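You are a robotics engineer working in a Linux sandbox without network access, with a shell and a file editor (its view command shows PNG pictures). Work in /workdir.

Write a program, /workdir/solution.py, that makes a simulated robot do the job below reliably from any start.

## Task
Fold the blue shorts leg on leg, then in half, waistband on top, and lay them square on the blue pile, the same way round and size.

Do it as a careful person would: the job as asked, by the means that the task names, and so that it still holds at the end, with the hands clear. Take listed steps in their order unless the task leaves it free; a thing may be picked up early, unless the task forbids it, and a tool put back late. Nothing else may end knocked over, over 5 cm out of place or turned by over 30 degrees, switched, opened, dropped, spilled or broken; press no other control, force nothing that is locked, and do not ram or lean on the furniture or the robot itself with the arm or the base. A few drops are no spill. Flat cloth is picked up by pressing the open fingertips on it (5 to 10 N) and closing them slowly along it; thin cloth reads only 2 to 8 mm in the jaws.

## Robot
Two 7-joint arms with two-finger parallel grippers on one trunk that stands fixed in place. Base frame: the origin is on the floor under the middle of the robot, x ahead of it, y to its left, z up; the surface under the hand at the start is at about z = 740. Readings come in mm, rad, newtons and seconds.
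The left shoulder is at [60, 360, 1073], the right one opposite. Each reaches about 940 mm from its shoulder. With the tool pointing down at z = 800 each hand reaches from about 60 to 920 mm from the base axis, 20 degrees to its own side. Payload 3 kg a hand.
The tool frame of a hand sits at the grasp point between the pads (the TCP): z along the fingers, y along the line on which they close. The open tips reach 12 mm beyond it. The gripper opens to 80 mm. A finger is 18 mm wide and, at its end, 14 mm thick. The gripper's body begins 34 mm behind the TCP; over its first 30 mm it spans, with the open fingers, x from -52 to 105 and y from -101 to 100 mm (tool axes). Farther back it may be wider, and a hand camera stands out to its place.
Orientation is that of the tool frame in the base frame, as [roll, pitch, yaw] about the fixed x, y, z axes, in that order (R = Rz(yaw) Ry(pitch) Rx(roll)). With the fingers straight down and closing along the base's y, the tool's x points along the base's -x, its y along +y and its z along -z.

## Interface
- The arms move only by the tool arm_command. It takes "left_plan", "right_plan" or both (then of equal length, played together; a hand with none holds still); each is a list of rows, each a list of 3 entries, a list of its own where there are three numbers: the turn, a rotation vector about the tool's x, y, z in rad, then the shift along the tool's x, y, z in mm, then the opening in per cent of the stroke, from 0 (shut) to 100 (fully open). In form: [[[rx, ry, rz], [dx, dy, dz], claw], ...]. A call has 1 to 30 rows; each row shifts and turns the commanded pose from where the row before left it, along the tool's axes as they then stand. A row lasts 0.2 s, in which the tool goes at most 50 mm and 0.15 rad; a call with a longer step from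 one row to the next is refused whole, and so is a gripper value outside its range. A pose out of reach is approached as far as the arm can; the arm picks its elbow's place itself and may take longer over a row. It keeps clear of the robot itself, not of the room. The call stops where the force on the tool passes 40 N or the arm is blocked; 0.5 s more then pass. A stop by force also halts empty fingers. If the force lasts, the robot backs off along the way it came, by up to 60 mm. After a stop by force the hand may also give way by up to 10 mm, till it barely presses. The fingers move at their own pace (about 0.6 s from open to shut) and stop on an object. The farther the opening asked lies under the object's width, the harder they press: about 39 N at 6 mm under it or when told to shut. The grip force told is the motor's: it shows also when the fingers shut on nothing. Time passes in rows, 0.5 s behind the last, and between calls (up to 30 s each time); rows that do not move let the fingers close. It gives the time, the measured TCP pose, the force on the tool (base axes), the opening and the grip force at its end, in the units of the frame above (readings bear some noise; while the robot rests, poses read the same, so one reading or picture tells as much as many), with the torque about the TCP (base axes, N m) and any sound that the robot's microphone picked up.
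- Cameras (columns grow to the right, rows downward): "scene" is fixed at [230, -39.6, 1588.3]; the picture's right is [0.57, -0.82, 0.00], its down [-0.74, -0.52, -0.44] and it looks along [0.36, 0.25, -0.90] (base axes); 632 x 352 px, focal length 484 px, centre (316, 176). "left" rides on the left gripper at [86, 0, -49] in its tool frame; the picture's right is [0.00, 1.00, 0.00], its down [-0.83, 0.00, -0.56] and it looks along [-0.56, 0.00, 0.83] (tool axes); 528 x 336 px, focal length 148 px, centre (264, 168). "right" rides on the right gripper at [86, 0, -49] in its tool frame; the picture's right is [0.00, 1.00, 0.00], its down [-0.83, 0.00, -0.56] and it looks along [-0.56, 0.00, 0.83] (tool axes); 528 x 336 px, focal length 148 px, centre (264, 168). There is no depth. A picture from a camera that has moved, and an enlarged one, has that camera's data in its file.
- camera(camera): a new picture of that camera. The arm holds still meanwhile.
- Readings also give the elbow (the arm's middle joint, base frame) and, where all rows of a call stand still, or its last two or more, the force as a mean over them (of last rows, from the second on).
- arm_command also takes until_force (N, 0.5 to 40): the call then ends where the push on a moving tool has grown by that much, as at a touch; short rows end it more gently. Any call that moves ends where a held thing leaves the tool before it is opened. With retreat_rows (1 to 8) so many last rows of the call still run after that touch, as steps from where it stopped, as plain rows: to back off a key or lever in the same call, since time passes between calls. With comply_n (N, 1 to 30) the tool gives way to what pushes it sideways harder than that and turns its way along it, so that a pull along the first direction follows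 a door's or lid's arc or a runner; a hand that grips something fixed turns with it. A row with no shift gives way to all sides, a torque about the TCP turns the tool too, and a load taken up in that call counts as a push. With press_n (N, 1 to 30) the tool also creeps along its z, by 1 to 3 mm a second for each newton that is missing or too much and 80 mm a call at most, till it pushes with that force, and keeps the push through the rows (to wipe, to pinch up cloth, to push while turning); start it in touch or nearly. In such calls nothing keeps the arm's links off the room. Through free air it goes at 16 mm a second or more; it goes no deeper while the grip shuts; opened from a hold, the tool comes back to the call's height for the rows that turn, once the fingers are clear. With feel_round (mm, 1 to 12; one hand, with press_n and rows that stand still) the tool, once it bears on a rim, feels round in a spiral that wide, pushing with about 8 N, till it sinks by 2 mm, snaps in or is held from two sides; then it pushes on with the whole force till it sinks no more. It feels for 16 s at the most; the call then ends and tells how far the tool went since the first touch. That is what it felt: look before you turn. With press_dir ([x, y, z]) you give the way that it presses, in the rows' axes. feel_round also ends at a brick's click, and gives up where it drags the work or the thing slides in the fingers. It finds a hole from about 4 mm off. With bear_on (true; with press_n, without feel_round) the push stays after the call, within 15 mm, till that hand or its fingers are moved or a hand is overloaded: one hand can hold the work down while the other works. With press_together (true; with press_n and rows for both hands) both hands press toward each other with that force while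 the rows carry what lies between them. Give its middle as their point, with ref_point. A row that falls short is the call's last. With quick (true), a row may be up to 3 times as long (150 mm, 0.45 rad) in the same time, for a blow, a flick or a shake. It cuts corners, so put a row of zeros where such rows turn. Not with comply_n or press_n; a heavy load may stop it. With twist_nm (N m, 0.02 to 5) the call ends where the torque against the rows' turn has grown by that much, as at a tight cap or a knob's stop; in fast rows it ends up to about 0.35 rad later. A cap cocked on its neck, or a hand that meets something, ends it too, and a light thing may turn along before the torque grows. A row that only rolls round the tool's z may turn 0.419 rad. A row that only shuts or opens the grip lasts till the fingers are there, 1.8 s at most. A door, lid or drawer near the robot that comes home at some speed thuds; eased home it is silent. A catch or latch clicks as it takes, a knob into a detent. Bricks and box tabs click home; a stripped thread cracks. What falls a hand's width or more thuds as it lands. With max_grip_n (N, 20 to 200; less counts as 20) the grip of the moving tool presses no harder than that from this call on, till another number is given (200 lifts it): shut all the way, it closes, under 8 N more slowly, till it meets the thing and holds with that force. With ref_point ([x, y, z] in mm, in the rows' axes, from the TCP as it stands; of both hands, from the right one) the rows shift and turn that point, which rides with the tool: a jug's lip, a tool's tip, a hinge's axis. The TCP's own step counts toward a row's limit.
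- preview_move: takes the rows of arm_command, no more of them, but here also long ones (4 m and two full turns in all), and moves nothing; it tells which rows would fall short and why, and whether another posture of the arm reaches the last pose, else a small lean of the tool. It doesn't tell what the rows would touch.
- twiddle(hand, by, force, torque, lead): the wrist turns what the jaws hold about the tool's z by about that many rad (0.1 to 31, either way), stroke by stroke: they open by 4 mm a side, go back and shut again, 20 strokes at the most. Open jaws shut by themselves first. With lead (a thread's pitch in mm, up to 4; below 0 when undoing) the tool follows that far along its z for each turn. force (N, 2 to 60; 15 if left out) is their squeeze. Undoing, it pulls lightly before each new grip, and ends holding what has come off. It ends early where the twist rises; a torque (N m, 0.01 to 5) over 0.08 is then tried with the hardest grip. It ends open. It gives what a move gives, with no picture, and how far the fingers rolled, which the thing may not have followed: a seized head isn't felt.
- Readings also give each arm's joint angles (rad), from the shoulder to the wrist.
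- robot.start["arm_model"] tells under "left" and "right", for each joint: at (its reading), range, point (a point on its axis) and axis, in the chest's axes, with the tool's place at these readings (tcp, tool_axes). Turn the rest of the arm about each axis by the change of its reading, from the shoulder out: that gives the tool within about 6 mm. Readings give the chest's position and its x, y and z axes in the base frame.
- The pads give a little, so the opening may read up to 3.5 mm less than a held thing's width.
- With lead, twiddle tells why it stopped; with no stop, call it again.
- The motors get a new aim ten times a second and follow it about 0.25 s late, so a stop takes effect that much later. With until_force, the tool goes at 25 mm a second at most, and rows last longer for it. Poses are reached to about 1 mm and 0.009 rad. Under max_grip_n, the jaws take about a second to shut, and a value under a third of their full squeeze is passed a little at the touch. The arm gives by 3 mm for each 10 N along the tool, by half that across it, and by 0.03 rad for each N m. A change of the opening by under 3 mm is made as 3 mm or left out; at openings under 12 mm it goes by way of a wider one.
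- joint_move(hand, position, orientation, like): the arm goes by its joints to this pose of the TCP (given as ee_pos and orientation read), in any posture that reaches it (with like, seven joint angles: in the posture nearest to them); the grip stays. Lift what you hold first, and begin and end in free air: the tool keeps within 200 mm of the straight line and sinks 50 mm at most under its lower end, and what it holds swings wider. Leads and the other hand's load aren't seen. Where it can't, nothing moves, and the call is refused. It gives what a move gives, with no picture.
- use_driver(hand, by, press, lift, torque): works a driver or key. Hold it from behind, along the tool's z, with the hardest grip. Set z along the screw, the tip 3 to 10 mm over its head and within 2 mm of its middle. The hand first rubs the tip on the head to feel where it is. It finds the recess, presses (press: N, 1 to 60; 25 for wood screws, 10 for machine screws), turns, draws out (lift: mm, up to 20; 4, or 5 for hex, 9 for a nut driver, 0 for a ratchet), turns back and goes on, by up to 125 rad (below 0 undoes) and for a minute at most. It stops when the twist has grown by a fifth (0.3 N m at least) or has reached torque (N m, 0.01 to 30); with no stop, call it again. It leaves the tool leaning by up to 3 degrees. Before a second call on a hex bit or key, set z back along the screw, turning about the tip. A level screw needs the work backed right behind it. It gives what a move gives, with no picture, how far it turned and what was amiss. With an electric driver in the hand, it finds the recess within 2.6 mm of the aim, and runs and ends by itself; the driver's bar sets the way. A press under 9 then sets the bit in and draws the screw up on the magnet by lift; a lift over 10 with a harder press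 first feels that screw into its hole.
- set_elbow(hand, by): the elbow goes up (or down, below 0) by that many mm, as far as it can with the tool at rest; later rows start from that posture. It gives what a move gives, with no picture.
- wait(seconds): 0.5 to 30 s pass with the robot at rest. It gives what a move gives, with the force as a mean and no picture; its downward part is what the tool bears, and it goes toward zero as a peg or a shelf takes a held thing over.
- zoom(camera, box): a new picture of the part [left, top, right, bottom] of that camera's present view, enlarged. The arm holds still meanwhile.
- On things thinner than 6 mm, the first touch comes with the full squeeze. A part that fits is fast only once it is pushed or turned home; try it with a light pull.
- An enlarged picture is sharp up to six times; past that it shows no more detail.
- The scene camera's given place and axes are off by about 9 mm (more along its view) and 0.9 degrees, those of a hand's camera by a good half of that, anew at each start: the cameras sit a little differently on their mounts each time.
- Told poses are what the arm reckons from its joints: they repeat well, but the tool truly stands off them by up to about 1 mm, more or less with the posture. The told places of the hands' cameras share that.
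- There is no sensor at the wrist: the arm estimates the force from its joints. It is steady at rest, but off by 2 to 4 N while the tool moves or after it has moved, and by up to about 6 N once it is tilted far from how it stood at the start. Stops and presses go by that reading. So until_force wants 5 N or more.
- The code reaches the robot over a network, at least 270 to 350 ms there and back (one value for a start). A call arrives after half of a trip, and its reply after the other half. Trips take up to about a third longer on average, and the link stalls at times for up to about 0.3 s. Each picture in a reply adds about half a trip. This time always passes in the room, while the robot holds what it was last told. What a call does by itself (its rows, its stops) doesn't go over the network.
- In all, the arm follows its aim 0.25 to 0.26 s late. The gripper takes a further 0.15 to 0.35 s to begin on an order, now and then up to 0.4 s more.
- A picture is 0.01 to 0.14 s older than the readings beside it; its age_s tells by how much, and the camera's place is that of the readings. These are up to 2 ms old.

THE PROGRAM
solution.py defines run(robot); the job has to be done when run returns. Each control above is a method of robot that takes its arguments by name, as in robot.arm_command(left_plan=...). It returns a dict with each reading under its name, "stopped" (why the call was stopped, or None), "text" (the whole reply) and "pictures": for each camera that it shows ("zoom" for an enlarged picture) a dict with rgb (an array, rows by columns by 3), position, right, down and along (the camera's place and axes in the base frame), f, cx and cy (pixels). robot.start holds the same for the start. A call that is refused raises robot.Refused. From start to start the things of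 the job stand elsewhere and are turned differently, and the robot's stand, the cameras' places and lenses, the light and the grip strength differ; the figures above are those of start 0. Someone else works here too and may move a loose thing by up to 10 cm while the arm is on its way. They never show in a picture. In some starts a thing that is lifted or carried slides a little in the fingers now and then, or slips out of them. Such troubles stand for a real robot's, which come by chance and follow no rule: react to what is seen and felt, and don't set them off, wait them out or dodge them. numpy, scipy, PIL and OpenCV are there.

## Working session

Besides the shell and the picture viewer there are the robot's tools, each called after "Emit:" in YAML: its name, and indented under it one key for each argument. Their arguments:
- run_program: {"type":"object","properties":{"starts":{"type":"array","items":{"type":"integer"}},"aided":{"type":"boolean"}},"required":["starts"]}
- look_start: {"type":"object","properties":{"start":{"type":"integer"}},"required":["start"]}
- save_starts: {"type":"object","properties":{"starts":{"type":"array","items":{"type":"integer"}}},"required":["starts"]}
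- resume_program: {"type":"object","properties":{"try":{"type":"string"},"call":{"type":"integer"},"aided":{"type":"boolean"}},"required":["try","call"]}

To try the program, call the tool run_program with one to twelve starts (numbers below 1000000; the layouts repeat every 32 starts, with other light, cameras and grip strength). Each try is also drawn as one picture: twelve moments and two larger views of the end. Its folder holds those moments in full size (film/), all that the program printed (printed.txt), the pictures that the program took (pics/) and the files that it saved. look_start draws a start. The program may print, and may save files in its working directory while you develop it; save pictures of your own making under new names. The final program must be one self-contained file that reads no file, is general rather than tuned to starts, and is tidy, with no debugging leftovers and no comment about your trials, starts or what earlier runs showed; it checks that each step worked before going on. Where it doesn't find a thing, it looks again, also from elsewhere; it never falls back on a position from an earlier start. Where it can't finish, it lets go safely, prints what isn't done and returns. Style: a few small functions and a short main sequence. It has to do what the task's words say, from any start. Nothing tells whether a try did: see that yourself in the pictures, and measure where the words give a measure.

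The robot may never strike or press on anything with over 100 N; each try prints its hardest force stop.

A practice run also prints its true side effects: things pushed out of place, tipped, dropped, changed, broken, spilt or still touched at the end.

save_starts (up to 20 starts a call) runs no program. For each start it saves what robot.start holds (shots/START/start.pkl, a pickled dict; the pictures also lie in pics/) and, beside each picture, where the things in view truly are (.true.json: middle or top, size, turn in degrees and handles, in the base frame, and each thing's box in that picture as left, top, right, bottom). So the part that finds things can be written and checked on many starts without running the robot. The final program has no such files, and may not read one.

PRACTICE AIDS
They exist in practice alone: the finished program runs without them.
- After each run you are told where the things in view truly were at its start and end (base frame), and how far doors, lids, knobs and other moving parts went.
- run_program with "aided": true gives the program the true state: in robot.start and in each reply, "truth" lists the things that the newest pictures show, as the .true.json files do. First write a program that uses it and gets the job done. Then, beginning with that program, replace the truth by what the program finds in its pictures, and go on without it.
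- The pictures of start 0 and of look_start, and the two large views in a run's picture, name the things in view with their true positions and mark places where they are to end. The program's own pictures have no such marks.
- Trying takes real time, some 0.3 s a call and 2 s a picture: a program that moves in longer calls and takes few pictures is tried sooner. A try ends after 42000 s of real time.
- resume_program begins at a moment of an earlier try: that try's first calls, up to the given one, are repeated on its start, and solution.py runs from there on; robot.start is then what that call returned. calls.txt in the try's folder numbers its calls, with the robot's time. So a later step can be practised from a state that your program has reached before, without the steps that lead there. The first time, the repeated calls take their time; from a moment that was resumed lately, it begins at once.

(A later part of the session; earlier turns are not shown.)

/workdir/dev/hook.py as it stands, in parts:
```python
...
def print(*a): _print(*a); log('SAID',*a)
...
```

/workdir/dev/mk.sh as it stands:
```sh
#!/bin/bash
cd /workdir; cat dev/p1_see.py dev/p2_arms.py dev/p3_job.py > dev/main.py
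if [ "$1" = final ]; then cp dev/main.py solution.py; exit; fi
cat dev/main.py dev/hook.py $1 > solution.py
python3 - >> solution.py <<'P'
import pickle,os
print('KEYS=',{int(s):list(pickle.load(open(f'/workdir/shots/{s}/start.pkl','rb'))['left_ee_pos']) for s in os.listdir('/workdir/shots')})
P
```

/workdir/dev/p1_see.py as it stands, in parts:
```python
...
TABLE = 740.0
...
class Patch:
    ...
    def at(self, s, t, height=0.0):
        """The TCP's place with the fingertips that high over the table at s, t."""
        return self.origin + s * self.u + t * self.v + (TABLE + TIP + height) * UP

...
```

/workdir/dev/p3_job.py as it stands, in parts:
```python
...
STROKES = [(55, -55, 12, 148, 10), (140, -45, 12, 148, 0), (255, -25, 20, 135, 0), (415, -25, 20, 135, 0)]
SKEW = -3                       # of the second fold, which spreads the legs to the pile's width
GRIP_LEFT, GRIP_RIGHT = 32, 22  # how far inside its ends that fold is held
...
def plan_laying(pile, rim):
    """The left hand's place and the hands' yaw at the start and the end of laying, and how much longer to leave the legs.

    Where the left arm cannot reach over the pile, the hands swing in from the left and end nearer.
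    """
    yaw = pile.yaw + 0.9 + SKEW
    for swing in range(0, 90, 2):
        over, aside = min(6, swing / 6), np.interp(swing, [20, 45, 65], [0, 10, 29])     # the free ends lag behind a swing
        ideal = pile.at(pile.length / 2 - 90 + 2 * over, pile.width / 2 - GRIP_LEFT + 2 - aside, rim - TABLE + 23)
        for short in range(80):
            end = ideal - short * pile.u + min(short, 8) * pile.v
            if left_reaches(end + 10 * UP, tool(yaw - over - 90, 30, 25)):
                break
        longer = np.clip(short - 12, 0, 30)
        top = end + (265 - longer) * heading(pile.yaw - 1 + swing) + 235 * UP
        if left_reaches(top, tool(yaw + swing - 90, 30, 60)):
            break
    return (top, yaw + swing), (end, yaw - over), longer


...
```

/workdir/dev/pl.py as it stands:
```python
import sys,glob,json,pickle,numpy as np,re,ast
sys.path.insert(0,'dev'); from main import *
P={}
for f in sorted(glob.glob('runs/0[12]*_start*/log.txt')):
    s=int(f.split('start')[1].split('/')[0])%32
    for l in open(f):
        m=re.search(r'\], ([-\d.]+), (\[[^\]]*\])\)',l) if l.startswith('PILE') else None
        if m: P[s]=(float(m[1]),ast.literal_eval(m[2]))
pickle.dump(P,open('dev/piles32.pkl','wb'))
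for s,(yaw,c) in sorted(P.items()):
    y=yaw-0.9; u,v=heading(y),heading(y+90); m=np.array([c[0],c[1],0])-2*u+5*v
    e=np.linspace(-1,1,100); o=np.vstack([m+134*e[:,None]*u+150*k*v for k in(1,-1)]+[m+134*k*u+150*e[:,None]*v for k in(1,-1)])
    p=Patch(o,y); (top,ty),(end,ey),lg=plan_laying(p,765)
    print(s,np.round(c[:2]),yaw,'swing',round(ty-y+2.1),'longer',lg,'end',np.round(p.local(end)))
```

```bash
cd /workdir; cp solution.py dev/old/solution_033.py; cp dev/p3_job.py dev/old/p3_job_033.py
python3 - <<'P'
p='dev/p3_job.py'
s=open(p).read()
s=s.replace("SKEW = -3     ","SKEW = -2     ")
s=s.replace("over, aside = min(6, swing / 6), np.interp(swing, [20, 45, 65], [0, 10, 29])     # the free ends lag behind a swing",
            "over, aside = np.interp(swing, [14, 36], [0, 6]), np.interp(swing, [20, 45, 65], [0, 10, 29])   # the free ends lag behind")
s=s.replace("pile.at(pile.length / 2 - 90 + 2 * over, pile.width / 2 - GRIP_LEFT + 2 - aside, rim - TABLE + 23)",
            "pile.at(pile.length / 2 - 90 + min(12, swing / 3), pile.width / 2 - GRIP_LEFT + 3 - aside, rim - TABLE + 23)")
open(p,'w').write(s)
P
diff dev/old/p3_job_033.py dev/p3_job.py; dev/mk.sh final; cat dev/p1_see.py dev/p2_arms.py; python3 dev/pl.py
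```

```text
11c11
< SKEW = -3                       # of the second fold, which spreads the legs to the pile's width
---
> SKEW = -2                       # of the second fold, which spreads the legs to the pile's width
153,154c153,154
<         over, aside = min(6, swing / 6), np.interp(swing, [20, 45, 65], [0, 10, 29])     # the free ends lag behind a swing
<         ideal = pile.at(pile.length / 2 - 90 + 2 * over, pile.width / 2 - GRIP_LEFT + 2 - aside, rim - TABLE + 23)
---
>         over, aside = np.interp(swing, [14, 36], [0, 6]), np.interp(swing, [20, 45, 65], [0, 10, 29])   # the free ends lag behind
>         ideal = pile.at(pile.length / 2 - 90 + min(12, swing / 3), pile.width / 2 - GRIP_LEFT + 3 - aside, rim - TABLE + 23)
"""Fold the blue shorts leg on leg, then in half, and lay them on the blue pile.

Lengths are in mm and angles in degrees. On a piece of cloth, s runs from its near edge
away from the robot and t from its middle to the left.
"""
from contextlib import suppress

import cv2
import numpy as np
from scipy.ndimage import gaussian_filter1d, map_coordinates
from scipy.optimize import least_squares
from scipy.signal import find_peaks
from scipy.spatial.transform import Rotation as Rot

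HANDS = ('left', 'right')
UP = np.array([0.0, 0.0, 1.0])
TABLE = 740.0
CLOTH = TABLE + 4           # height of the rim of flat cloth
TIP = 12.0                  # the fingertips reach this far beyond the TCP
GRIPPER = np.array([[226, 192], [302, 192], [368, 262], [528, 262],
                    [528, 336], [0, 336], [0, 262], [160, 262]])   # pixels that the shut hand hides


class Failed(Exception):
    """A step did not work."""


def heading(yaw):
    return np.array([np.cos(np.radians(yaw)), np.sin(np.radians(yaw)), 0.0])


# ---------------------------------------------------------------- seeing

def sample(image, pixels):
    return map_coordinates(image, [pixels[..., 1], pixels[..., 0]], order=1, mode='nearest')


class View:
    """A hand camera's picture; blue is 1 on the cloth and 0 off it, free is 1 where the hand hides nothing."""

    def __init__(self, hand, picture):
        self.hand = hand
        self.place = np.array(picture['position'], float)
        self.axes = np.array([picture['right'], picture['down'], picture['along']], float).T
        self.focal, self.centre = picture['f'], np.array([picture['cx'], picture['cy']]) - 0.5
        self.rgb = cv2.GaussianBlur(picture['rgb'].astype(np.float32), (0, 0), 0.7)
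        self.free = np.zeros(self.rgb.shape[:2], np.uint8)
        self.free[3:-3, 3:-3] = 1
        cv2.fillPoly(self.free, [GRIPPER], 0)
        red, blue = self.rgb[..., 0], self.rgb[..., 2]
        hue, lit = (blue + 8) / (red + 8), (self.free > 0) & (self.rgb.max(2) > 40)
        cloth = lit & (hue > 1.22)
        rim = lit & ~cloth & (cv2.dilate(cloth.astype(np.uint8), np.ones((15, 15))) > 0)
        excess = blue - (np.median(hue[rim]) if rim.any() else 1) * red
        self.blue = excess / (np.median(excess[cloth]) if cloth.any() else 255)

    def camera(self, mounts):
        """Place and axes of the camera, corrected by the shift and turn of its mount."""
        mount = mounts[self.hand]
        return self.place + self.axes @ mount[:3], self.axes @ Rot.from_rotvec(mount[3:]).as_matrix()

    def pixels(self, points, mounts):
        place, axes = self.camera(mounts)
        rays = (points - place) @ axes
        return self.focal * rays[..., :2] / np.maximum(rays[..., 2:], 1) + self.centre

    def points(self, pixels, z, mounts):
        place, axes = self.camera(mounts)
        rays = np.c_[(pixels - self.centre) / self.focal, np.ones(len(pixels))] @ axes.T
        return place + rays * (z - place[2]) / rays[:, 2:]

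    def edges(self):
        """Pixels on the cloth's outline, and each pixel's signed distance from that outline."""
        fine = (cv2.resize(self.blue, None, fx=3, fy=3, interpolation=cv2.INTER_CUBIC) > 0.5).astype(np.uint8)
        outside, inside = (cv2.distanceTransform(mask, cv2.DIST_L2, 0) for mask in (1 - fine, fine))
        distance = cv2.resize((outside - inside + fine - 0.5) / 3, None, fx=1 / 3, fy=1 / 3, interpolation=cv2.INTER_AREA)
        pixels = (np.argwhere(inside == 1)[::9, ::-1] + 0.5) / 3 - 0.5
        return pixels[sample(self.free, pixels) > 0], distance


def square_yaw(points):
    """The yaw at which the most points line up along or across."""
    def straightness(yaw):
        offsets = [points @ heading(yaw + turn) for turn in (0, 90)]
        counts = [np.bincount((d - d.min() + 10.5).astype(int)).astype(float) for d in offsets]
        return sum((gaussian_filter1d(c, 2.5, mode='constant') ** 2).sum() for c in counts)

    return max(np.arange(-45, 45, 0.25), key=straightness)


class Patch:
    """The outline of a piece of cloth, in a frame along its straight edges."""

    def __init__(self, outline, yaw=None):
        self.outline = outline
        self.area = cv2.contourArea(outline[:, :2].astype(np.float32))
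        self.yaw = square_yaw(outline) if yaw is None else yaw
        self.u, self.v = heading(self.yaw), heading(self.yaw + 90)
        s, t = outline @ self.u, outline @ self.v
        near, far = np.median(s[s < s.min() + 15]), np.median(s[s > s.max() - 15])
        self.length, self.width = far - near, np.ptp(t)
        self.origin = near * self.u + (t.min() + t.max()) / 2 * self.v
        self.middle = self.origin + self.length / 2 * self.u

    def at(self, s, t, height=0.0):
        """The TCP's place with the fingertips that high over the table at s, t."""
        return self.origin + s * self.u + t * self.v + (TABLE + TIP + height) * UP

    def local(self, points):
        return (points - self.origin) @ np.c_[self.u, self.v]

    def sides(self, s):
        """t of the right and the left edge at s."""
        along, across = self.local(self.outline).T
        band = across[abs(along - s) < 6]
        return (band.min(), band.max()) if len(band) else (0.0, 0.0)


def patches(views, mounts, z=CLOTH, beside=None):
    """The pieces of blue cloth that the views show at height z, the largest first, leaving out the patch beside."""
    x, y = np.meshgrid(np.arange(150, 1100, 2.0), np.arange(-850, 800, 2.0), indexing='ij')
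    grid = np.dstack([x, y, np.full_like(x, z)])
    total, weights = 0.0, 1e-9
    for view in views:
        pixels, place = view.pixels(grid, mounts).astype(np.float32), view.camera(mounts)[0]
        steepness = (place[2] - z) / np.linalg.norm(grid - place, axis=-1)
        weight = cv2.remap(view.free, pixels, None, cv2.INTER_NEAREST) * steepness ** 6
        total, weights = total + weight * cv2.remap(view.blue, pixels, None, cv2.INTER_LINEAR), weights + weight
    mask = (total / weights > 0.5).astype(np.uint8)
    if beside:
        cv2.fillPoly(mask, [((beside.outline - grid[0, 0])[:, 1::-1] / 2).astype(np.int32)], 0)
    mask = cv2.morphologyEx(mask, cv2.MORPH_OPEN, np.ones((11, 11) if beside else (3, 3)))
    contours = cv2.findContours(mask, cv2.RETR_EXTERNAL, cv2.CHAIN_APPROX_NONE)[0]
    found = [Patch(grid[c[:, 0, 1], c[:, 0, 0]]) for c in contours if cv2.contourArea(c) > 90 ** 2]
    return sorted(found, key=lambda patch: -patch.area)


def fit_mounts(views, flat, mounts):
    """The cameras' mount errors that make all views agree on a flat patch, and what is left over in pixels."""
    polygon, pairs = flat.outline[:, :2].astype(np.float32), []
    edges = [view.edges() for view in views]
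    for view, (pixels, _) in zip(views, edges):
        points = view.points(pixels, CLOTH, mounts)
        near = np.array([abs(cv2.pointPolygonTest(polygon, tuple(p[:2]), True)) < 30 for p in points], bool)
        for other, (_, distance) in zip(views, edges):
            clear = sample(cv2.erode(other.free, np.ones((17, 17))), other.pixels(points, mounts)) > 0
            if other is not view:
                pairs.append((view, pixels[near & clear], other, distance))

    def scaled(x):
        return dict(zip(HANDS, x.reshape(2, 6) * [6, 6, 8, 0.01, 0.01, 0.01]))

    def misfit(x):
        trial = scaled(x)
        return np.concatenate([sample(distance, other.pixels(view.points(pixels, CLOTH, trial), trial))
                               for view, pixels, other, distance in pairs] + [x])

    fit = least_squares(misfit, np.zeros(12), loss='soft_l1', f_scale=0.7, max_nfev=30)
    return scaled(fit.x), np.percentile(abs(fit.fun), 75)


def table_edge(views, mounts, shorts):
    """x of the table's near edge in front of the shorts, or of the hem if no edge shows."""
    xs = shorts.outline[:, 0].min() - 6 - np.arange(150.0)
    x, y = np.meshgrid(xs, shorts.middle[1] + np.arange(-250, 250, 5.0), indexing='ij')
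    grid, steps = np.dstack([x, y, np.full_like(x, TABLE)]), []
    for view in views:
        pixels = view.pixels(grid, mounts)
        colour = np.log(np.dstack([sample(view.rgb[..., c], pixels) for c in range(3)]) + 10)
        clear = sample(view.free, pixels).all(axis=0)
        steps.append(np.linalg.norm(colour[6:] - colour[:-6], axis=-1)[:, clear])
    step = np.median(np.hstack(steps + [np.zeros((len(xs) - 6, 1))]), axis=1)
    peaks = find_peaks(step, height=0.1, prominence=0.05)[0]
    return xs[3 + peaks[0]] if len(peaks) else xs[0]


def waistband(view, mounts, pile, z):
    """s of the waistband's edge at t = 75 and its slant, from the nearest seam across the top of the stack."""
    ss, slants = np.arange(130.0, pile.length), np.arange(-12.0, 19)
    s, slant, t = np.meshgrid(ss, slants, np.arange(25.0, 126, 2), indexing='ij')
    grid = pile.origin + np.stack([s - (t - 75) * np.tan(np.radians(slant)), t], -1) @ [pile.u, pile.v] + z * UP
    shade = np.log(sample(view.rgb.sum(2), view.pixels(grid, mounts)) + 10)
    dark = gaussian_filter1d(shade, 2.5, axis=0, order=2).mean(2)
    peaks = find_peaks(dark.max(1), height=0.002, distance=12)[0]
    if not len(peaks):
        raise Failed('no waistband shows on top')
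    return ss[peaks[0]] + 39, slants[dark[peaks[0]].argmax()]


# ---------------------------------------------------------------- moving

def tool(yaw, lean=0.0, roll=0.0):
    """Fingers down; at yaw 0 they close along y, lean points them toward +x and roll toward +y."""
    return Rot.from_euler('ZXY', [yaw, roll, 180 - lean], degrees=True)


def eye(point, height, yaw, lean):
    """The pose of a shut hand whose camera stands that high over the table at point."""
    turn = tool(yaw, lean)
    return np.array([point[0], point[1], TABLE + height]) - turn.apply([86, 0, -50]), turn, 0


def left_reaches(place, turn):
    """Whether the left wrist, 207 mm behind the TCP and 88 mm aside, stays within the arm's stretch."""
    along, wrist = turn.apply(UP), place - 207 * turn.apply(UP) - [60, 360, 1073]
    return np.hypot(wrist @ along, np.linalg.norm(np.cross(wrist, along)) - 88) < 708


class Arms:
    """Both arms and their cameras. A pose is (place, turn, opening); a goal maps hands to poses."""

    def __init__(self, robot):
        self.robot, self.state = robot, robot.start
        self.opening = dict.fromkeys(HANDS, 100.0)
        self.mounts = dict.fromkeys(HANDS, np.zeros(6))
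        self.holding = False

    def pose(self, hand):
        return (np.array(self.state[hand + '_ee_pos'], float),
                Rot.from_euler('xyz', self.state[hand + '_orientation']), self.opening[hand])

    def width(self, hand):
        return self.state[hand + '_grip_width']

    def play(self, goals, **options):
        """Sends one row for each goal. Returns why the arms were stopped, or None."""
        for first in range(0, len(goals), 30):
            plans = {}
            for hand in goals[0]:
                poses = [self.pose(hand)] + [goal[hand] for goal in goals[first:first + 30]]
                plans[hand + '_plan'] = [[(a.inv() * b).as_rotvec().tolist(), a.inv().apply(q - p).tolist(), float(opening)]
                                         for (p, a, _), (q, b, opening) in zip(poses, poses[1:])]
                self.opening[hand] = poses[-1][2]
            self.state = self.robot.arm_command(**plans, **options)
            if self.state['stopped']:
                return self.state['stopped']
        return None

    def follow(self, goals, step=45, exact=True, **options):
        """Goes through the goals in straight lines and, if exact, checks that the last is reached."""
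        rows, last = [], {hand: self.pose(hand) for hand in goals[0]}
        for goal in goals:
            legs = {h: (p, a, goal[h][0] - p, (a.inv() * goal[h][1]).as_rotvec()) for h, (p, a, _) in last.items()}
            count = 1 + int(max(max(np.linalg.norm(d) / step, np.linalg.norm(r) / 0.14) for _, _, d, r in legs.values()))
            rows += [{h: (p + d * k / count, a * Rot.from_rotvec(r * k / count), goal[h][2])
                      for h, (p, a, d, r) in legs.items()} for k in range(1, count + 1)]
            last = goal
        stopped = self.play(rows, **options)
        short = max(np.linalg.norm(self.pose(hand)[0] - last[hand][0]) for hand in last)
        if exact and (stopped or short > 25):
            raise Failed(f'a move ended {short:.0f} mm short ({stopped or "out of reach"})')

    def go(self, step=45, exact=True, **goal):
        self.follow([goal], step, exact)

    def rise(self, height, **openings):
        self.go(exact=False, **{hand: (self.pose(hand)[0] + height * UP, self.pose(hand)[1], opening)
                                for hand, opening in openings.items()})

    def unwind(self):
        """Brings an arm whose wrist has bent over backward into its first posture again."""
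        start = self.robot.start
        for hand in HANDS:
            if self.state[hand + '_joint angles'][5] < 0.05:
                self.rise(100, **self.opening)
                with suppress(self.robot.Refused):
                    self.state = self.robot.joint_move(hand=hand, position=start[hand + '_ee_pos'],
                                                       orientation=start[hand + '_orientation'], like=start[hand + '_joint angles'])

    def pinch(self, goal, travel, force, rows):
        """Presses the open fingertips on the cloth and shuts them slowly while the hands travel."""
        self.go(25, **{hand: (place - 11 * turn.apply(UP), turn, opening) for hand, (place, turn, opening) in goal.items()})
        start = {hand: self.pose(hand) for hand in goal}
        parts = np.clip(np.arange(-5, rows + 3) / rows, 0, 1)
        if self.play([{h: (p + travel[h] * part, a, opening * (1 - part)) for h, (p, a, opening) in start.items()}
                      for part in parts], press_n=force):
            self.play([{hand: self.pose(hand) for hand in goal}] * 4, press_n=force)

    def look(self, **goal):
        """The views of these hands from these poses, or from as near to them as they get."""
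        if not self.holding:
            self.unwind()
        self.follow([goal, goal], exact=False)
        return [View(hand, self.robot.camera(camera=hand)['pictures'][hand]) for hand in goal]


# ---------------------------------------------------------------- finding things

def look_across(arms, point):
    """Both hands' views of what lies about point, from its left and its right."""
    return arms.look(left=eye(point + [0, 245, 0], 400, -90, -6), right=eye(point - [0, 245, 0], 400, 90, -6))


def survey(arms):
    """Finds the shorts and the pile, and calibrates the hand cameras on the shorts' outline."""
    for x, y in ((520, 25), (600, 120), (480, -100)):
        views = arms.look(left=eye([x, y + 275], 420, 0, -28), right=eye([x, y - 275], 420, 0, -28))
        found = patches(views, arms.mounts)
        if len(found) < 2:
            continue
        shorts, pile = found[0].middle, found[1].middle
        views += arms.look(left=eye(shorts + [-20, 380, 0], 330, 30, -28), right=eye(shorts + [0, -190, 0], 360, 90, -34))
        views += arms.look(left=eye(shorts + [0, 150, 0], 330, -90, -34), right=eye(pile + [0, 50, 0], 400, 90, -34))
        views += look_across(arms, shorts)
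        mounts, misfit = fit_mounts(views, found[0], arms.mounts)
        if misfit < 1.0:
            arms.mounts = mounts
            return found[:2]
    raise Failed('the shorts and the pile were not found')


def nearest(views, mounts, z, point, beside=None):
    return min(patches(views, mounts, z, beside), key=lambda patch: np.linalg.norm(patch.middle - point), default=None)


def find(arms, look, point, z, beside=None):
    """The cloth about point and the views of it; looks again until the views are centred on it."""
    for _ in range(3):
        views = look(arms, point)
        patch = nearest(views, arms.mounts, z, point, beside)
        if patch and np.linalg.norm(patch.middle - point) < 40:
            return patch, views
        point = patch.middle if patch else point + [50, 50, 0]
    raise Failed('the cloth was not found again')


def look_at_pile(arms, point, height=400):
    return arms.look(right=eye(point + [0, 75, 0], height, 90, -34))


def measure_pile(arms, point):
    """The pile's outline, and the height of its top garment's rim, from its length as seen from two heights."""
    far, (high,) = find(arms, look_at_pile, point, CLOTH)
    near, (low,) = find(arms, lambda arms, point: look_at_pile(arms, point, 260), far.middle, CLOTH)
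    heights = [view.camera(arms.mounts)[0][2] - CLOTH for view in (high, low)]
    rim = CLOTH + np.clip((far.length - near.length) / (far.length / heights[0] - near.length / heights[1]), 0, 120)
    return nearest([high], arms.mounts, rim, far.middle), rim
0 [ 525. -464.] 7.0 swing 1 longer 0 end [ 44. 121.]
1 [ 628. -415.] 0.0 swing 21 longer 0 end [ 51. 121.]
2 [ 496. -472.] -7.0 swing 13 longer 0 end [ 48. 121.]
3 [ 664. -465.] -24.0 swing 65 longer 21 end [ 23. 101.]
4 [ 509. -457.] 13.0 swing 1 longer 0 end [ 44. 121.]
5 [ 552. -482.] 5.0 swing 13 longer 0 end [ 48. 121.]
6 [ 443. -354.] 1.0 swing 1 longer 0 end [ 44. 121.]
7 [ 625. -482.] 13.0 swing 21 longer 0 end [ 51. 121.]
8 [ 461. -464.] 3.0 swing 1 longer 0 end [ 44. 121.]
9 [ 523. -397.] 5.0 swing 1 longer 0 end [ 44. 121.]
10 [ 506. -449.] -11.0 swing 15 longer 0 end [ 49. 121.]
11 [ 509. -479.] -4.0 swing 13 longer 0 end [ 48. 121.]
12 [ 508. -492.] -8.0 swing 21 longer 0 end [ 51. 121.]
13 [ 603. -499.] 9.0 swing 23 longer 0 end [ 51. 120.]
14 [ 636. -478.] -20.0 swing 63 longer 3 end [ 41. 103.]
15 [ 591. -346.] -16.0 swing 21 longer 0 end [ 51. 121.]
16 [ 522. -339.] 2.0 swing 1 longer 0 end [ 44. 121.]
17 [ 638. -506.] 4.0 swing 39 longer 0 end [ 48. 122.]
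18 [ 524. -467.] 19.0 swing 1 longer 0 end [ 44. 121.]
19 [ 695. -447.] 4.0 swing 43 longer 0 end [ 56. 112.]
20 [ 478. -407.] 4.0 swing 1 longer 0 end [ 44. 121.]
21 [ 546. -412.] -15.0 swing 23 longer 0 end [ 51. 120.]
22 [ 616. -512.] 4.0 swing 37 longer 0 end [ 54. 117.]
23 [ 577. -479.] 6.0 swing 17 longer 0 end [ 49. 121.]
24 [ 525. -444.] -10.0 swing 17 longer 0 end [ 49. 121.]
25 [ 603. -481.] 6.0 swing 23 longer 0 end [ 51. 120.]
26 [ 646. -454.] -3.0 swing 39 longer 0 end [ 56. 114.]
27 [ 527. -431.] 0.0 swing 1 longer 0 end [ 44. 121.]
28 [ 661. -451.] -3.0 swing 43 longer 0 end [ 56. 112.]
30 [ 534. -373.] -19.0 swing 15 longer 0 end [ 49. 121.]
31 [ 599. -389.] 5.0 swing 3 longer 0 end [ 45. 121.]
```

Emit:
run_program:
  starts: [321,323,328,329,330,334,335,337,339,341,346,348]

```text
start 321: the program ran to its end; ended at 154 s after 67 calls; force stops 0; side effects: none; picture: runs/034_start321/film.png
truly, at the start (base frame, mm): blue shorts middle [581.0, 129.0, 743.0], its own corners (two of the hem, then the upper outer ends) [[345.0, 448.0, 746.0], [341.0, -186.0, 746.0], [821.0, -71.0, 747.0], [823.0, 322.0, 751.0]], the middle of its top edge [823.0, 127.0, 742.0], 100% lying open; folded blue shorts middle [627.0, -415.0, 764.0], turned -90.0 degrees; folded blue shorts middle [619.0, -416.0, 748.0], turned -93.0 degrees
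truly, at the end (base frame, mm): blue shorts middle [619.0, -389.0, 783.0], its own corners (two of the hem, then the upper outer ends) [[692.0, -566.0, 769.0], [689.0, -576.0, 784.0], [756.0, -426.0, 774.0], [756.0, -448.0, 788.0]], the middle of its top edge [751.0, -256.0, 789.0], 30% lying open; folded blue shorts middle [627.0, -415.0, 764.0], turned -90.0 degrees; folded blue shorts middle [619.0, -416.0, 748.0], turned -93.0 degrees
The shorts are folded and lie on the pile.

start 323: the program ran to its end; ended at 169 s after 75 calls; force stops 0; side effects: none; picture: runs/034_start323/film.png
truly, at the start (base frame, mm): blue shorts middle [578.0, 70.0, 743.0], its own corners (two of the hem, then the upper outer ends) [[340.0, 387.0, 746.0], [340.0, -247.0, 746.0], [820.0, -128.0, 747.0], [819.0, 265.0, 751.0]], the middle of its top edge [820.0, 70.0, 742.0], 100% lying open; folded blue shorts middle [664.0, -464.0, 764.0], turned -114.0 degrees; folded blue shorts middle [672.0, -449.0, 748.0], turned -116.0 degrees
truly, at the end (base frame, mm): blue shorts middle [653.0, -438.0, 782.0], its own corners (two of the hem, then the upper outer ends) [[659.0, -614.0, 774.0], [663.0, -620.0, 774.0], [759.0, -541.0, 774.0], [771.0, -548.0, 795.0]], the middle of its top edge [845.0, -381.0, 782.0], 30% lying open; folded blue shorts middle [664.0, -464.0, 764.0], turned -114.0 degrees; folded blue shorts middle [672.0, -449.0, 748.0], turned -116.0 degrees
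The shorts are folded and lie on the pile.

start 328: the program ran to its end; ended at 147 s after 67 calls; force stops 0; side effects: none; picture: runs/034_start328/film.png
truly, at the start (base frame, mm): blue shorts middle [532.0, 130.0, 743.0], its own corners (two of the hem, then the upper outer ends) [[267.0, 425.0, 746.0], [323.0, -207.0, 746.0], [790.0, -46.0, 747.0], [755.0, 345.0, 751.0]], the middle of its top edge [773.0, 151.0, 742.0], 100% lying open; folded blue shorts middle [461.0, -464.0, 764.0], turned -87.0 degrees; folded blue shorts middle [454.0, -465.0, 748.0], turned -90.0 degrees
truly, at the end (base frame, mm): blue shorts middle [449.0, -437.0, 781.0], its own corners (two of the hem, then the upper outer ends) [[522.0, -618.0, 772.0], [537.0, -607.0, 777.0], [596.0, -478.0, 774.0], [589.0, -492.0, 792.0]], the middle of its top edge [591.0, -302.0, 795.0], 31% lying open; folded blue shorts middle [461.0, -464.0, 764.0], turned -87.0 degrees; folded blue shorts middle [454.0, -465.0, 748.0], turned -90.0 degrees
The shorts are folded and lie on the pile.

start 329: the program ran to its end; ended at 150 s after 67 calls; force stops 0; side effects: none; picture: runs/034_start329/film.png
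truly, at the start (base frame, mm): blue shorts middle [505.0, 187.0, 743.0], its own corners (two of the hem, then the upper outer ends) [[278.0, 512.0, 747.0], [257.0, -122.0, 746.0], [740.0, -19.0, 747.0], [752.0, 374.0, 751.0]], the middle of its top edge [747.0, 179.0, 742.0], 100% lying open; folded blue shorts middle [523.0, -397.0, 764.0], turned -85.0 degrees; folded blue shorts middle [516.0, -396.0, 748.0], turned -87.0 degrees
truly, at the end (base frame, mm): blue shorts middle [516.0, -372.0, 781.0], its own corners (two of the hem, then the upper outer ends) [[607.0, -547.0, 769.0], [617.0, -541.0, 779.0], [658.0, -400.0, 773.0], [656.0, -423.0, 789.0]], the middle of its top edge [644.0, -230.0, 793.0], 31% lying open; folded blue shorts middle [523.0, -397.0, 764.0], turned -85.0 degrees; folded blue shorts middle [516.0, -396.0, 748.0], turned -87.0 degrees
The shorts are folded and lie on the pile.

start 330: the program ran to its end; ended at 147 s after 68 calls; force stops 0; side effects: none; picture: runs/034_start330/film.png
truly, at the start (base frame, mm): blue shorts middle [563.0, 101.0, 743.0], its own corners (two of the hem, then the upper outer ends) [[322.0, 416.0, 746.0], [329.0, -218.0, 746.0], [807.0, -94.0, 747.0], [802.0, 298.0, 751.0]], the middle of its top edge [805.0, 104.0, 742.0], 100% lying open; folded blue shorts middle [506.0, -449.0, 764.0], turned -101.0 degrees; folded blue shorts middle [503.0, -439.0, 748.0], turned -103.0 degrees
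truly, at the end (base frame, mm): blue shorts middle [505.0, -423.0, 782.0], its own corners (two of the hem, then the upper outer ends) [[540.0, -621.0, 767.0], [559.0, -609.0, 771.0], [638.0, -477.0, 774.0], [630.0, -501.0, 789.0]], the middle of its top edge [660.0, -312.0, 793.0], 31% lying open; folded blue shorts middle [506.0, -449.0, 764.0], turned -101.0 degrees; folded blue shorts middle [503.0, -439.0, 748.0], turned -103.0 degrees
The shorts are folded and lie on the pile.

start 334: the program ran to its end; ended at 185 s after 81 calls; force stops 0; side effects: none; picture: runs/034_start334/film.png
truly, at the start (base frame, mm): blue shorts middle [568.0, 120.0, 743.0], its own corners (two of the hem, then the upper outer ends) [[301.0, 413.0, 746.0], [361.0, -218.0, 746.0], [827.0, -55.0, 747.0], [790.0, 336.0, 751.0]], the middle of its top edge [809.0, 143.0, 742.0], 100% lying open; folded blue shorts middle [635.0, -478.0, 764.0], turned -110.0 degrees; folded blue shorts middle [639.0, -465.0, 748.0], turned -112.0 degrees
truly, at the end (base frame, mm): blue shorts middle [624.0, -457.0, 782.0], its own corners (two of the hem, then the upper outer ends) [[638.0, -626.0, 773.0], [645.0, -645.0, 773.0], [738.0, -556.0, 774.0], [740.0, -554.0, 792.0]], the middle of its top edge [809.0, -385.0, 781.0], 30% lying open; folded blue shorts middle [635.0, -478.0, 764.0], turned -110.0 degrees; folded blue shorts middle [639.0, -465.0, 748.0], turned -112.0 degrees
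The shorts are folded and lie on the pile.

start 335: the program ran to its end; ended at 217 s after 89 calls; force stops 0; side effects: none; picture: runs/034_start335/film.png
truly, at the start (base frame, mm): blue shorts middle [578.0, 170.0, 743.0], its own corners (two of the hem, then the upper outer ends) [[340.0, 487.0, 746.0], [340.0, -147.0, 746.0], [820.0, -28.0, 747.0], [819.0, 365.0, 751.0]], the middle of its top edge [820.0, 170.0, 742.0], 100% lying open; folded blue shorts middle [591.0, -346.0, 764.0], turned -106.0 degrees; folded blue shorts middle [592.0, -334.0, 748.0], turned -109.0 degrees
truly, at the end (base frame, mm): blue shorts middle [589.0, -321.0, 777.0], its own corners (two of the hem, then the upper outer ends) [[587.0, -460.0, 741.0], [605.0, -497.0, 744.0], [697.0, -393.0, 741.0], [711.0, -409.0, 756.0]], the middle of its top edge [751.0, -231.0, 747.0], 29% lying open; folded blue shorts middle [507.0, -351.0, 764.0], turned -114.0 degrees; folded blue shorts middle [517.0, -336.0, 748.0], turned -116.0 degrees
Not done: the shorts do not lie square on the pile (out by 88 mm and 1 degrees)

start 337: the program ran to its end; ended at 182 s after 76 calls; force stops 0; side effects: none; picture: runs/034_start337/film.png
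truly, at the start (base frame, mm): blue shorts middle [556.0, 107.0, 743.0], its own corners (two of the hem, then the upper outer ends) [[314.0, 421.0, 746.0], [323.0, -213.0, 746.0], [800.0, -88.0, 747.0], [794.0, 305.0, 751.0]], the middle of its top edge [798.0, 111.0, 742.0], 100% lying open
truly, at the end (base frame, mm): blue shorts middle [623.0, -490.0, 782.0], its own corners (two of the hem, then the upper outer ends) [[689.0, -670.0, 763.0], [701.0, -661.0, 779.0], [772.0, -515.0, 773.0], [772.0, -546.0, 787.0]], the middle of its top edge [769.0, -361.0, 789.0], 31% lying open; folded blue shorts middle [638.0, -506.0, 764.0], turned -86.0 degrees; folded blue shorts middle [631.0, -506.0, 748.0], turned -88.0 degrees
The shorts are folded and lie on the pile.

start 339: the program ran to its end; ended at 149 s after 67 calls; force stops 0; side effects: none; picture: runs/034_start339/film.png
truly, at the start (base frame, mm): blue shorts middle [625.0, 177.0, 743.0], its own corners (two of the hem, then the upper outer ends) [[351.0, 463.0, 746.0], [427.0, -167.0, 746.0], [889.0, 9.0, 747.0], [841.0, 399.0, 751.0]], the middle of its top edge [865.0, 206.0, 742.0], 100% lying open; folded blue shorts middle [695.0, -448.0, 764.0], turned -86.0 degrees; folded blue shorts middle [688.0, -447.0, 748.0], turned -89.0 degrees
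truly, at the end (base frame, mm): blue shorts middle [681.0, -436.0, 782.0], its own corners (two of the hem, then the upper outer ends) [[759.0, -600.0, 770.0], [759.0, -621.0, 779.0], [820.0, -473.0, 774.0], [822.0, -495.0, 788.0]], the middle of its top edge [815.0, -301.0, 792.0], 30% lying open; folded blue shorts middle [695.0, -448.0, 764.0], turned -86.0 degrees; folded blue shorts middle [688.0, -447.0, 748.0], turned -89.0 degrees
Not done: the shorts do not lie square on the pile (out by 34 mm and 0 degrees)

start 341: the program ran to its end; ended at 157 s after 69 calls; force stops 0; side effects: none; picture: runs/034_start341/film.png
truly, at the start (base frame, mm): blue shorts middle [570.0, 161.0, 743.0], its own corners (two of the hem, then the upper outer ends) [[350.0, 491.0, 746.0], [315.0, -143.0, 746.0], [800.0, -50.0, 747.0], [821.0, 342.0, 751.0]], the middle of its top edge [812.0, 148.0, 742.0], 100% lying open
truly, at the end (base frame, mm): blue shorts middle [550.0, -389.0, 782.0], its own corners (two of the hem, then the upper outer ends) [[581.0, -566.0, 766.0], [576.0, -584.0, 771.0], [670.0, -478.0, 774.0], [662.0, -486.0, 798.0]], the middle of its top edge [721.0, -303.0, 788.0], 30% lying open; folded blue shorts middle [546.0, -413.0, 764.0], turned -105.0 degrees; folded blue shorts middle [546.0, -402.0, 748.0], turned -107.0 degrees
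The shorts are folded and lie on the pile.

start 346: the program ran to its end; ended at 141 s after 67 calls; force stops 0; side effects: none; picture: runs/034_start346/film.png
truly, at the start (base frame, mm): blue shorts middle [551.0, 101.0, 743.0], its own corners (two of the hem, then the upper outer ends) [[316.0, 421.0, 747.0], [310.0, -213.0, 746.0], [790.0, -99.0, 747.0], [794.0, 293.0, 751.0]], the middle of its top edge [793.0, 99.0, 742.0], 100% lying open; folded blue shorts middle [646.0, -454.0, 764.0], turned -93.0 degrees; folded blue shorts middle [637.0, -450.0, 748.0], turned -96.0 degrees
truly, at the end (base frame, mm): blue shorts middle [636.0, -433.0, 782.0], its own corners (two of the hem, then the upper outer ends) [[690.0, -614.0, 770.0], [693.0, -621.0, 783.0], [770.0, -482.0, 774.0], [769.0, -501.0, 784.0]], the middle of its top edge [780.0, -308.0, 791.0], 31% lying open; folded blue shorts middle [646.0, -454.0, 764.0], turned -93.0 degrees; folded blue shorts middle [637.0, -450.0, 748.0], turned -96.0 degrees
The shorts are folded and lie on the pile.

start 348: the program ran to its end; ended at 183 s after 78 calls; force stops 0; side effects: none; picture: runs/034_start348/film.png
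truly, at the start (base frame, mm): blue shorts middle [578.0, 70.0, 743.0], its own corners (two of the hem, then the upper outer ends) [[340.0, 387.0, 746.0], [340.0, -247.0, 746.0], [820.0, -128.0, 747.0], [819.0, 265.0, 751.0]], the middle of its top edge [820.0, 70.0, 742.0], 100% lying open; folded blue shorts middle [661.0, -451.0, 764.0], turned -93.0 degrees
truly, at the end (base frame, mm): blue shorts middle [652.0, -432.0, 781.0], its own corners (two of the hem, then the upper outer ends) [[713.0, -614.0, 764.0], [728.0, -603.0, 771.0], [793.0, -474.0, 774.0], [787.0, -501.0, 784.0]], the middle of its top edge [804.0, -317.0, 787.0], 31% lying open; folded blue shorts middle [661.0, -451.0, 764.0], turned -93.0 degrees; folded blue shorts middle [652.0, -448.0, 748.0], turned -96.0 degrees
The shorts are folded and lie on the pile.
```

```bash
cd /workdir; cat runs/034_start335/calls.txt | cut -c1-220; ls runs/034_start335 runs/034_start335/pics; cat runs/034_start335/printed.txt
```

```text
1 1.7 s arm_command
2 2.0 s camera
3 2.5 s camera
4 6.5 s arm_command
5 6.8 s camera
6 7.3 s camera
7 11.6 s arm_command
8 11.9 s camera
9 12.4 s camera
10 15.0 s arm_command
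11 15.3 s camera
12 15.8 s camera
13 18.1 s arm_command
14 18.4 s camera
15 18.9 s camera
16 21.4 s arm_command
17 22.9 s arm_command
18 26.3 s arm_command
19 27.6 s arm_command
20 30.1 s arm_command
21 30.4 s camera
22 30.9 s camera
23 34.4 s arm_command
24 37.5 s arm_command
25 39.2 s arm_command
26 43.6 s arm_command
27 50.4 s arm_command
28 54.1 s arm_command
29 56.3 s arm_command
30 59.5 s arm_command
31 61.7 s arm_command
32 62.0 s camera
33 64.7 s arm_command
34 67.0 s arm_command
35 69.0 s arm_command
36 72.0 s arm_command
37 73.4 s arm_command
38 75.4 s arm_command
39 78.4 s arm_command
40 79.7 s arm_command
41 81.5 s arm_command
42 84.6 s arm_command
43 85.9 s arm_command
44 88.4 s arm_command
45 91.0 s arm_command
46 93.0 s arm_command
47 94.9 s arm_command
48 97.2 s arm_command
49 97.5 s camera
50 99.5 s arm_command
51 99.9 s camera
52 102.4 s arm_command
53 102.7 s camera
54 103.2 s camera
55 105.5 s arm_command
56 107.7 s arm_command
57 124.1 s arm_command
58 127.3 s arm_command
59 131.9 s arm_command
60 136.8 s arm_command
61 139.2 s arm_command
62 140.2 s arm_command
63 141.7 s arm_command
64 144.5 s arm_command
65 146.7 s arm_command
66 147.0 s camera
67 148.7 s arm_command
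68 149.0 s camera
69 152.7 s arm_command
70 153.9 s arm_command
71 165.9 s arm_command
72 168.2 s arm_command
73 172.8 s arm_command
74 174.2 s arm_command
75 178.2 s arm_command
76 178.5 s camera
77 180.1 s arm_command
78 180.4 s camera
79 184.6 s arm_command
80 185.8 s arm_command
81 200.9 s arm_command
82 202.9 s arm_command
83 207.7 s arm_command
84 208.9 s arm_command
85 212.9 s arm_command
86 213.2 s camera
87 214.9 s arm_command
88 215.3 s camera
89 217.3 s arm_command
runs/034_start335:
calls.txt
film
film.png
pics
printed.txt
solution.py

runs/034_start335/pics:
000_left.json
000_left.png
000_right.json
000_right.png
000_scene.json
000_scene.png
002_left.json
002_left.png
003_right.json
003_right.png
006_left.json
006_left.png
007_right.json
007_right.png
010_left.json
010_left.png
011_right.json
011_right.png
013_left.json
013_left.png
014_right.json
014_right.png
017_left.json
017_left.png
018_right.json
018_right.png
025_left.json
025_left.png
026_right.json
026_right.png
041_left.json
041_left.png
064_right.json
064_right.png
066_right.json
066_right.png
069_left.json
069_left.png
070_right.json
070_right.png
086_right.json
086_right.png
088_right.json
088_right.png
098_right.json
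098_right.png
100_right.json
100_right.png
110_right.json
110_right.png
112_right.json
112_right.png
Not done: the shorts do not lie square on the pile (out by 88 mm and 1 degrees)
```

View /workdir/runs/034_start335/film.png

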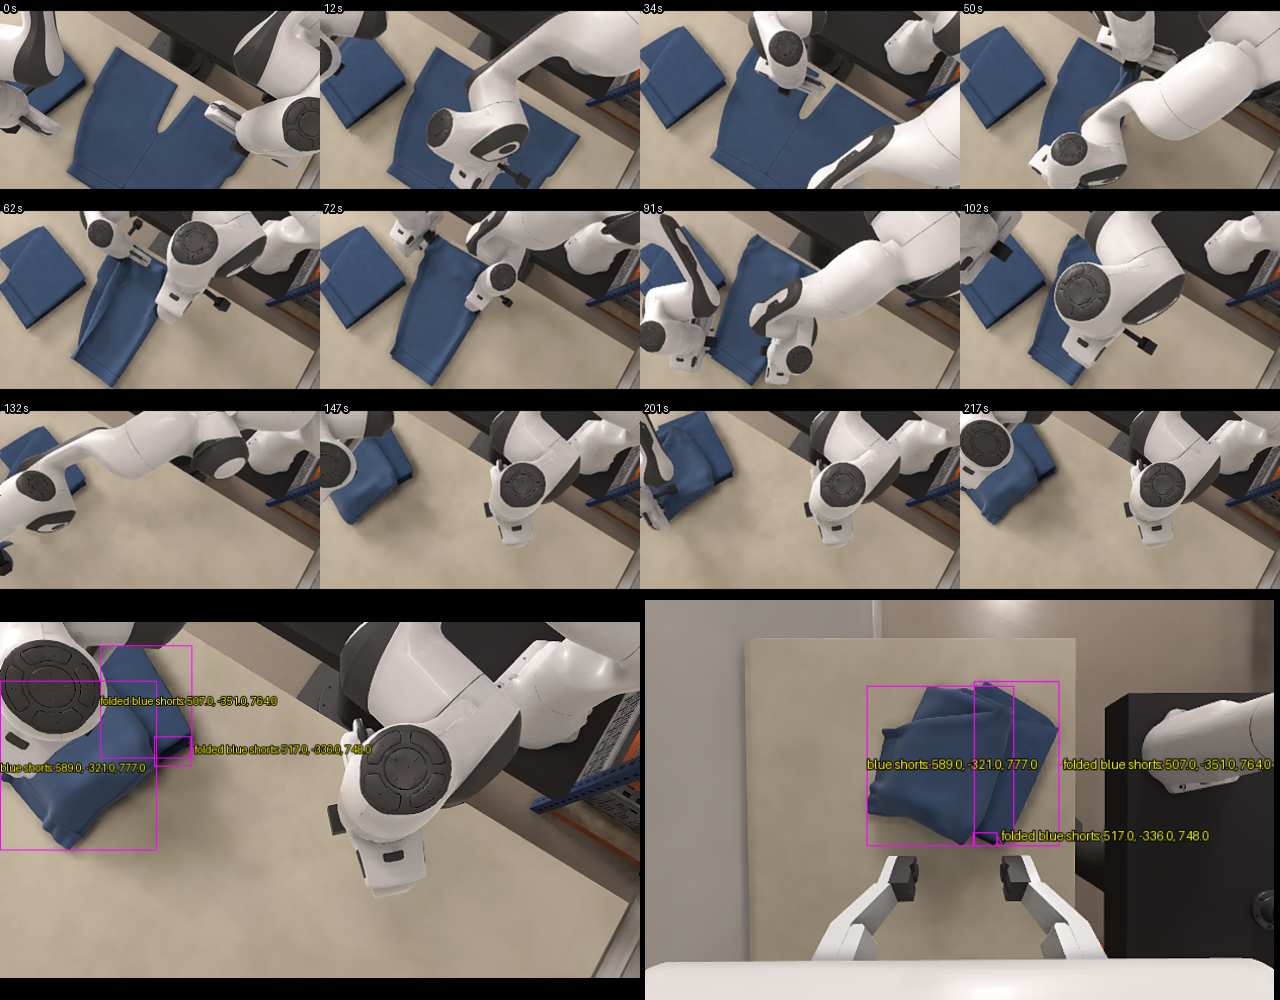

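```bash
cd /workdir; ls runs/034_start335/film; python3 - <<'P'
from PIL import Image
import glob
fs=sorted(glob.glob('runs/034_start335/film/*'))
print([ (f,Image.open(f).size) for f in fs][:20])
sel=fs[6:10]
ims=[Image.open(f).convert('RGB') for f in sel]
w,h=ims[0].size
m=Image.new('RGB',(2*w,2*h))
for i,im in enumerate(ims): m.paste(im,((i%2)*w,(i//2)*h))
m.save('dev/a.png')
P
cat runs/034_start335/pics/000_scene.json; cat dev/ev.py; cat dev/t33.py | head -40
```

```text
00_0s.png
01_12s.png
02_34s.png
03_50s.png
04_62s.png
05_72s.png
06_91s.png
07_102s.png
08_132s.png
09_147s.png
10_201s.png
11_217s.png
[('runs/034_start335/film/00_0s.png', (640, 400)), ('runs/034_start335/film/01_12s.png', (640, 400)), ('runs/034_start335/film/02_34s.png', (640, 400)), ('runs/034_start335/film/03_50s.png', (640, 400)), ('runs/034_start335/film/04_62s.png', (640, 400)), ('runs/034_start335/film/05_72s.png', (640, 400)), ('runs/034_start335/film/06_91s.png', (640, 400)), ('runs/034_start335/film/07_102s.png', (640, 400)), ('runs/034_start335/film/08_132s.png', (640, 400)), ('runs/034_start335/film/09_147s.png', (640, 400)), ('runs/034_start335/film/10_201s.png', (640, 400)), ('runs/034_start335/film/11_217s.png', (640, 400))]
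{"position": [561.1, 198.3, 1649.4], "right": [-0.5462, 0.8376, 0.0], "down": [0.8228, 0.5365, -0.1874], "along": [-0.157, -0.1024, -0.9823], "f": 483.6, "cx": 316.0, "cy": 176.0, "age_s": 0.045}"""clean-run evaluator: ev.py RUN [cols] [starts] [all] -> dev/a.png, caches mounts/pile in the run folder"""
import sys,glob,cv2,json,os,pickle,numpy as np
from multiprocessing import Pool
sys.path.insert(0,'dev'); from p1_see import *
def view(f):
    p=json.load(open(f[:-4]+'.json')); p['rgb']=cv2.imread(f)[:,:,::-1].copy()
    v=View(f[:-4].split('_')[-1],p); v.raw=p['rgb']; v.name=os.path.basename(f); return v
def nearest(views,m,z,pt): return min(patches(views,m,z),key=lambda p:np.linalg.norm(p.middle-pt),default=None)
def load(d):
    fs=[f for f in sorted(glob.glob(d+'/pics/*.png')) if not os.path.basename(f).startswith('000')]
    c=d+'/ev.pkl'
    if os.path.exists(c): m,pile,rim,k=pickle.load(open(c,'rb'))
    else:
        V=[view(f) for f in fs]; m0=dict.fromkeys(HANDS,np.zeros(6))
        found=patches(V[:2],m0); m,mis=fit_mounts(V[:8],found[0],m0)
        k=next(i for i in range(8,len(V)-1) if V[i].hand=='right' and V[i+1].hand=='right' and V[i+1].place[2]<1030 and V[i].place[2]>1100)
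        far=nearest([V[k]],m,CLOTH,found[1].middle); near=nearest([V[k+1]],m,CLOTH,far.middle)
        h=[v.camera(m)[0][2]-CLOTH for v in V[k:k+2]]
        rim=CLOTH+np.clip((far.length-near.length)/(far.length/h[0]-near.length/h[1]),0,120)
        pile=nearest([V[k]],m,rim,far.middle); pickle.dump((m,pile,rim,k),open(c,'wb'))
    return m,pile,rim,k,fs
def tile(a):
    d,W,every=a; res=440/W; m,P,rim,k,fs=load(d); out=[]
    last=max(i for i,f in enumerate(fs) if f.endswith('left.png'))+2
    for f in (fs[last:] if every else fs[-1:]):
        V=view(f); ps=P.yaw+0.9; c=P.middle+2*P.u-5*P.v; u,v=heading(ps),heading(ps+90)
        S,T=np.meshgrid(np.arange(185,-185,-res),np.arange(220,-220,-res)[:W],indexing='ij')
        q=V.pixels(np.array([c[0],c[1],785])+S[...,None]*u+T[...,None]*v,m).astype(np.float32)
        im=cv2.remap(V.raw,q,None,cv2.INTER_CUBIC)[:,:,::-1].copy(); im=np.clip(255*(im/255.)**0.75,0,255).astype(np.uint8)
        cv2.rectangle(im,(int((220-158.5)/res),int((185-139)/res)),(int((220+158.5)/res),int((185+139)/res)),(0,255,255),1)
        cv2.putText(im,d.split('start')[1],(4,16),0,0.55,(0,0,255),2); out.append(im)
        st=nearest([V],m,rim+8,P.middle); a_=P.local(st.outline)
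        try: e,sl=waistband(V,m,P,rim+25)
        except Exception: e,sl=0,0
        print(d.split('start')[1],V.name,'rim %.0f L %.0f W %.0f'%(rim,P.length,P.width),'edge %.0f slant %.0f'%(e,sl),'outline s %.0f..%.0f t %.0f..%.0f'%(a_[:,0].min(),a_[:,0].max(),a_[:,1].min(),a_[:,1].max()),flush=True)
    return out
if __name__=='__main__':
    run=sys.argv[1]; cols=int(sys.argv[2]) if len(sys.argv)>2 else 4
    ds=sorted(glob.glob(f'runs/{run}_start*'),key=lambda d:int(d.split('start')[1]))
    if len(sys.argv)>3 and sys.argv[3]!='-': ds=[f'runs/{run}_start{s}' for s in sys.argv[3].split(',')]
    ims=sum(Pool(4).map(tile,[(d,1680//cols,len(sys.argv)>4) for d in ds]),[])
    while len(ims)%cols: ims.append(np.zeros_like(ims[0]))
    cv2.imwrite('dev/a.png',np.vstack([np.hstack(ims[i:i+cols]) for i in range(0,len(ims),cols)]))
import numpy as np
D={288:((524,-464,-83),(594,-619),(600,-624),(663,-463),(661,-478),(638,-291)),290:((496,-472,-97),(525,-632),(541,-640),(618,-510),(615,-525),(642,-336)),292:((509,-457,-77),(603,-604),(619,-590),(644,-444),(643,-469),(607,-284)),296:((461,-464,-87),(513,-624),(516,-638),(602,-495),(595,-481),(594,-304)),297:((523,-397,-85),(585,-563),(606,-548),(651,-399),(650,-423),(637,-231)),303:((591,-346,-106),(600,-505),(596,-512),(709,-415),(702,-415),(770,-244)),304:((522,-339,-88),(583,-507),(601,-494),(651,-348),(648,-375),(646,-183)),308:((478,-407,-86),(540,-569),(558,-557),(610,-423),(606,-448),(606,-255)),309:((546,-412,-105),(546,-580),(545,-589),(662,-465),(651,-486),(710,-302)),311:((577,-479,-84),(645,-634),(655,-635),(715,-474),(716,-499),(694,-307)),317:((587,-466,-77),(685,-602),(696,-600),(716,-452),(720,-478),(682,-291)),319:((612,-397,-89),(672,-562),(683,-558),(733,-412),(739,-437),(743,-245))}
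R=[]
for k,v in D.items():
    x,y,a=v[0]; a=np.radians(a+90); u=np.array([np.cos(a),np.sin(a)]); w=np.array([-u[1],u[0]]); L=(np.array(v[1:])-[x,y])@np.c_[u,w]
    R.append([L[:2,1].min(),*L[4]])
    print(k,k%32,' '.join('(%4.0f,%4.0f)'%tuple(p) for p in L),'hem gap %.0f'%np.hypot(*np.subtract(v[1],v[2])))
print(np.mean(R,0),np.std(R,0))
```

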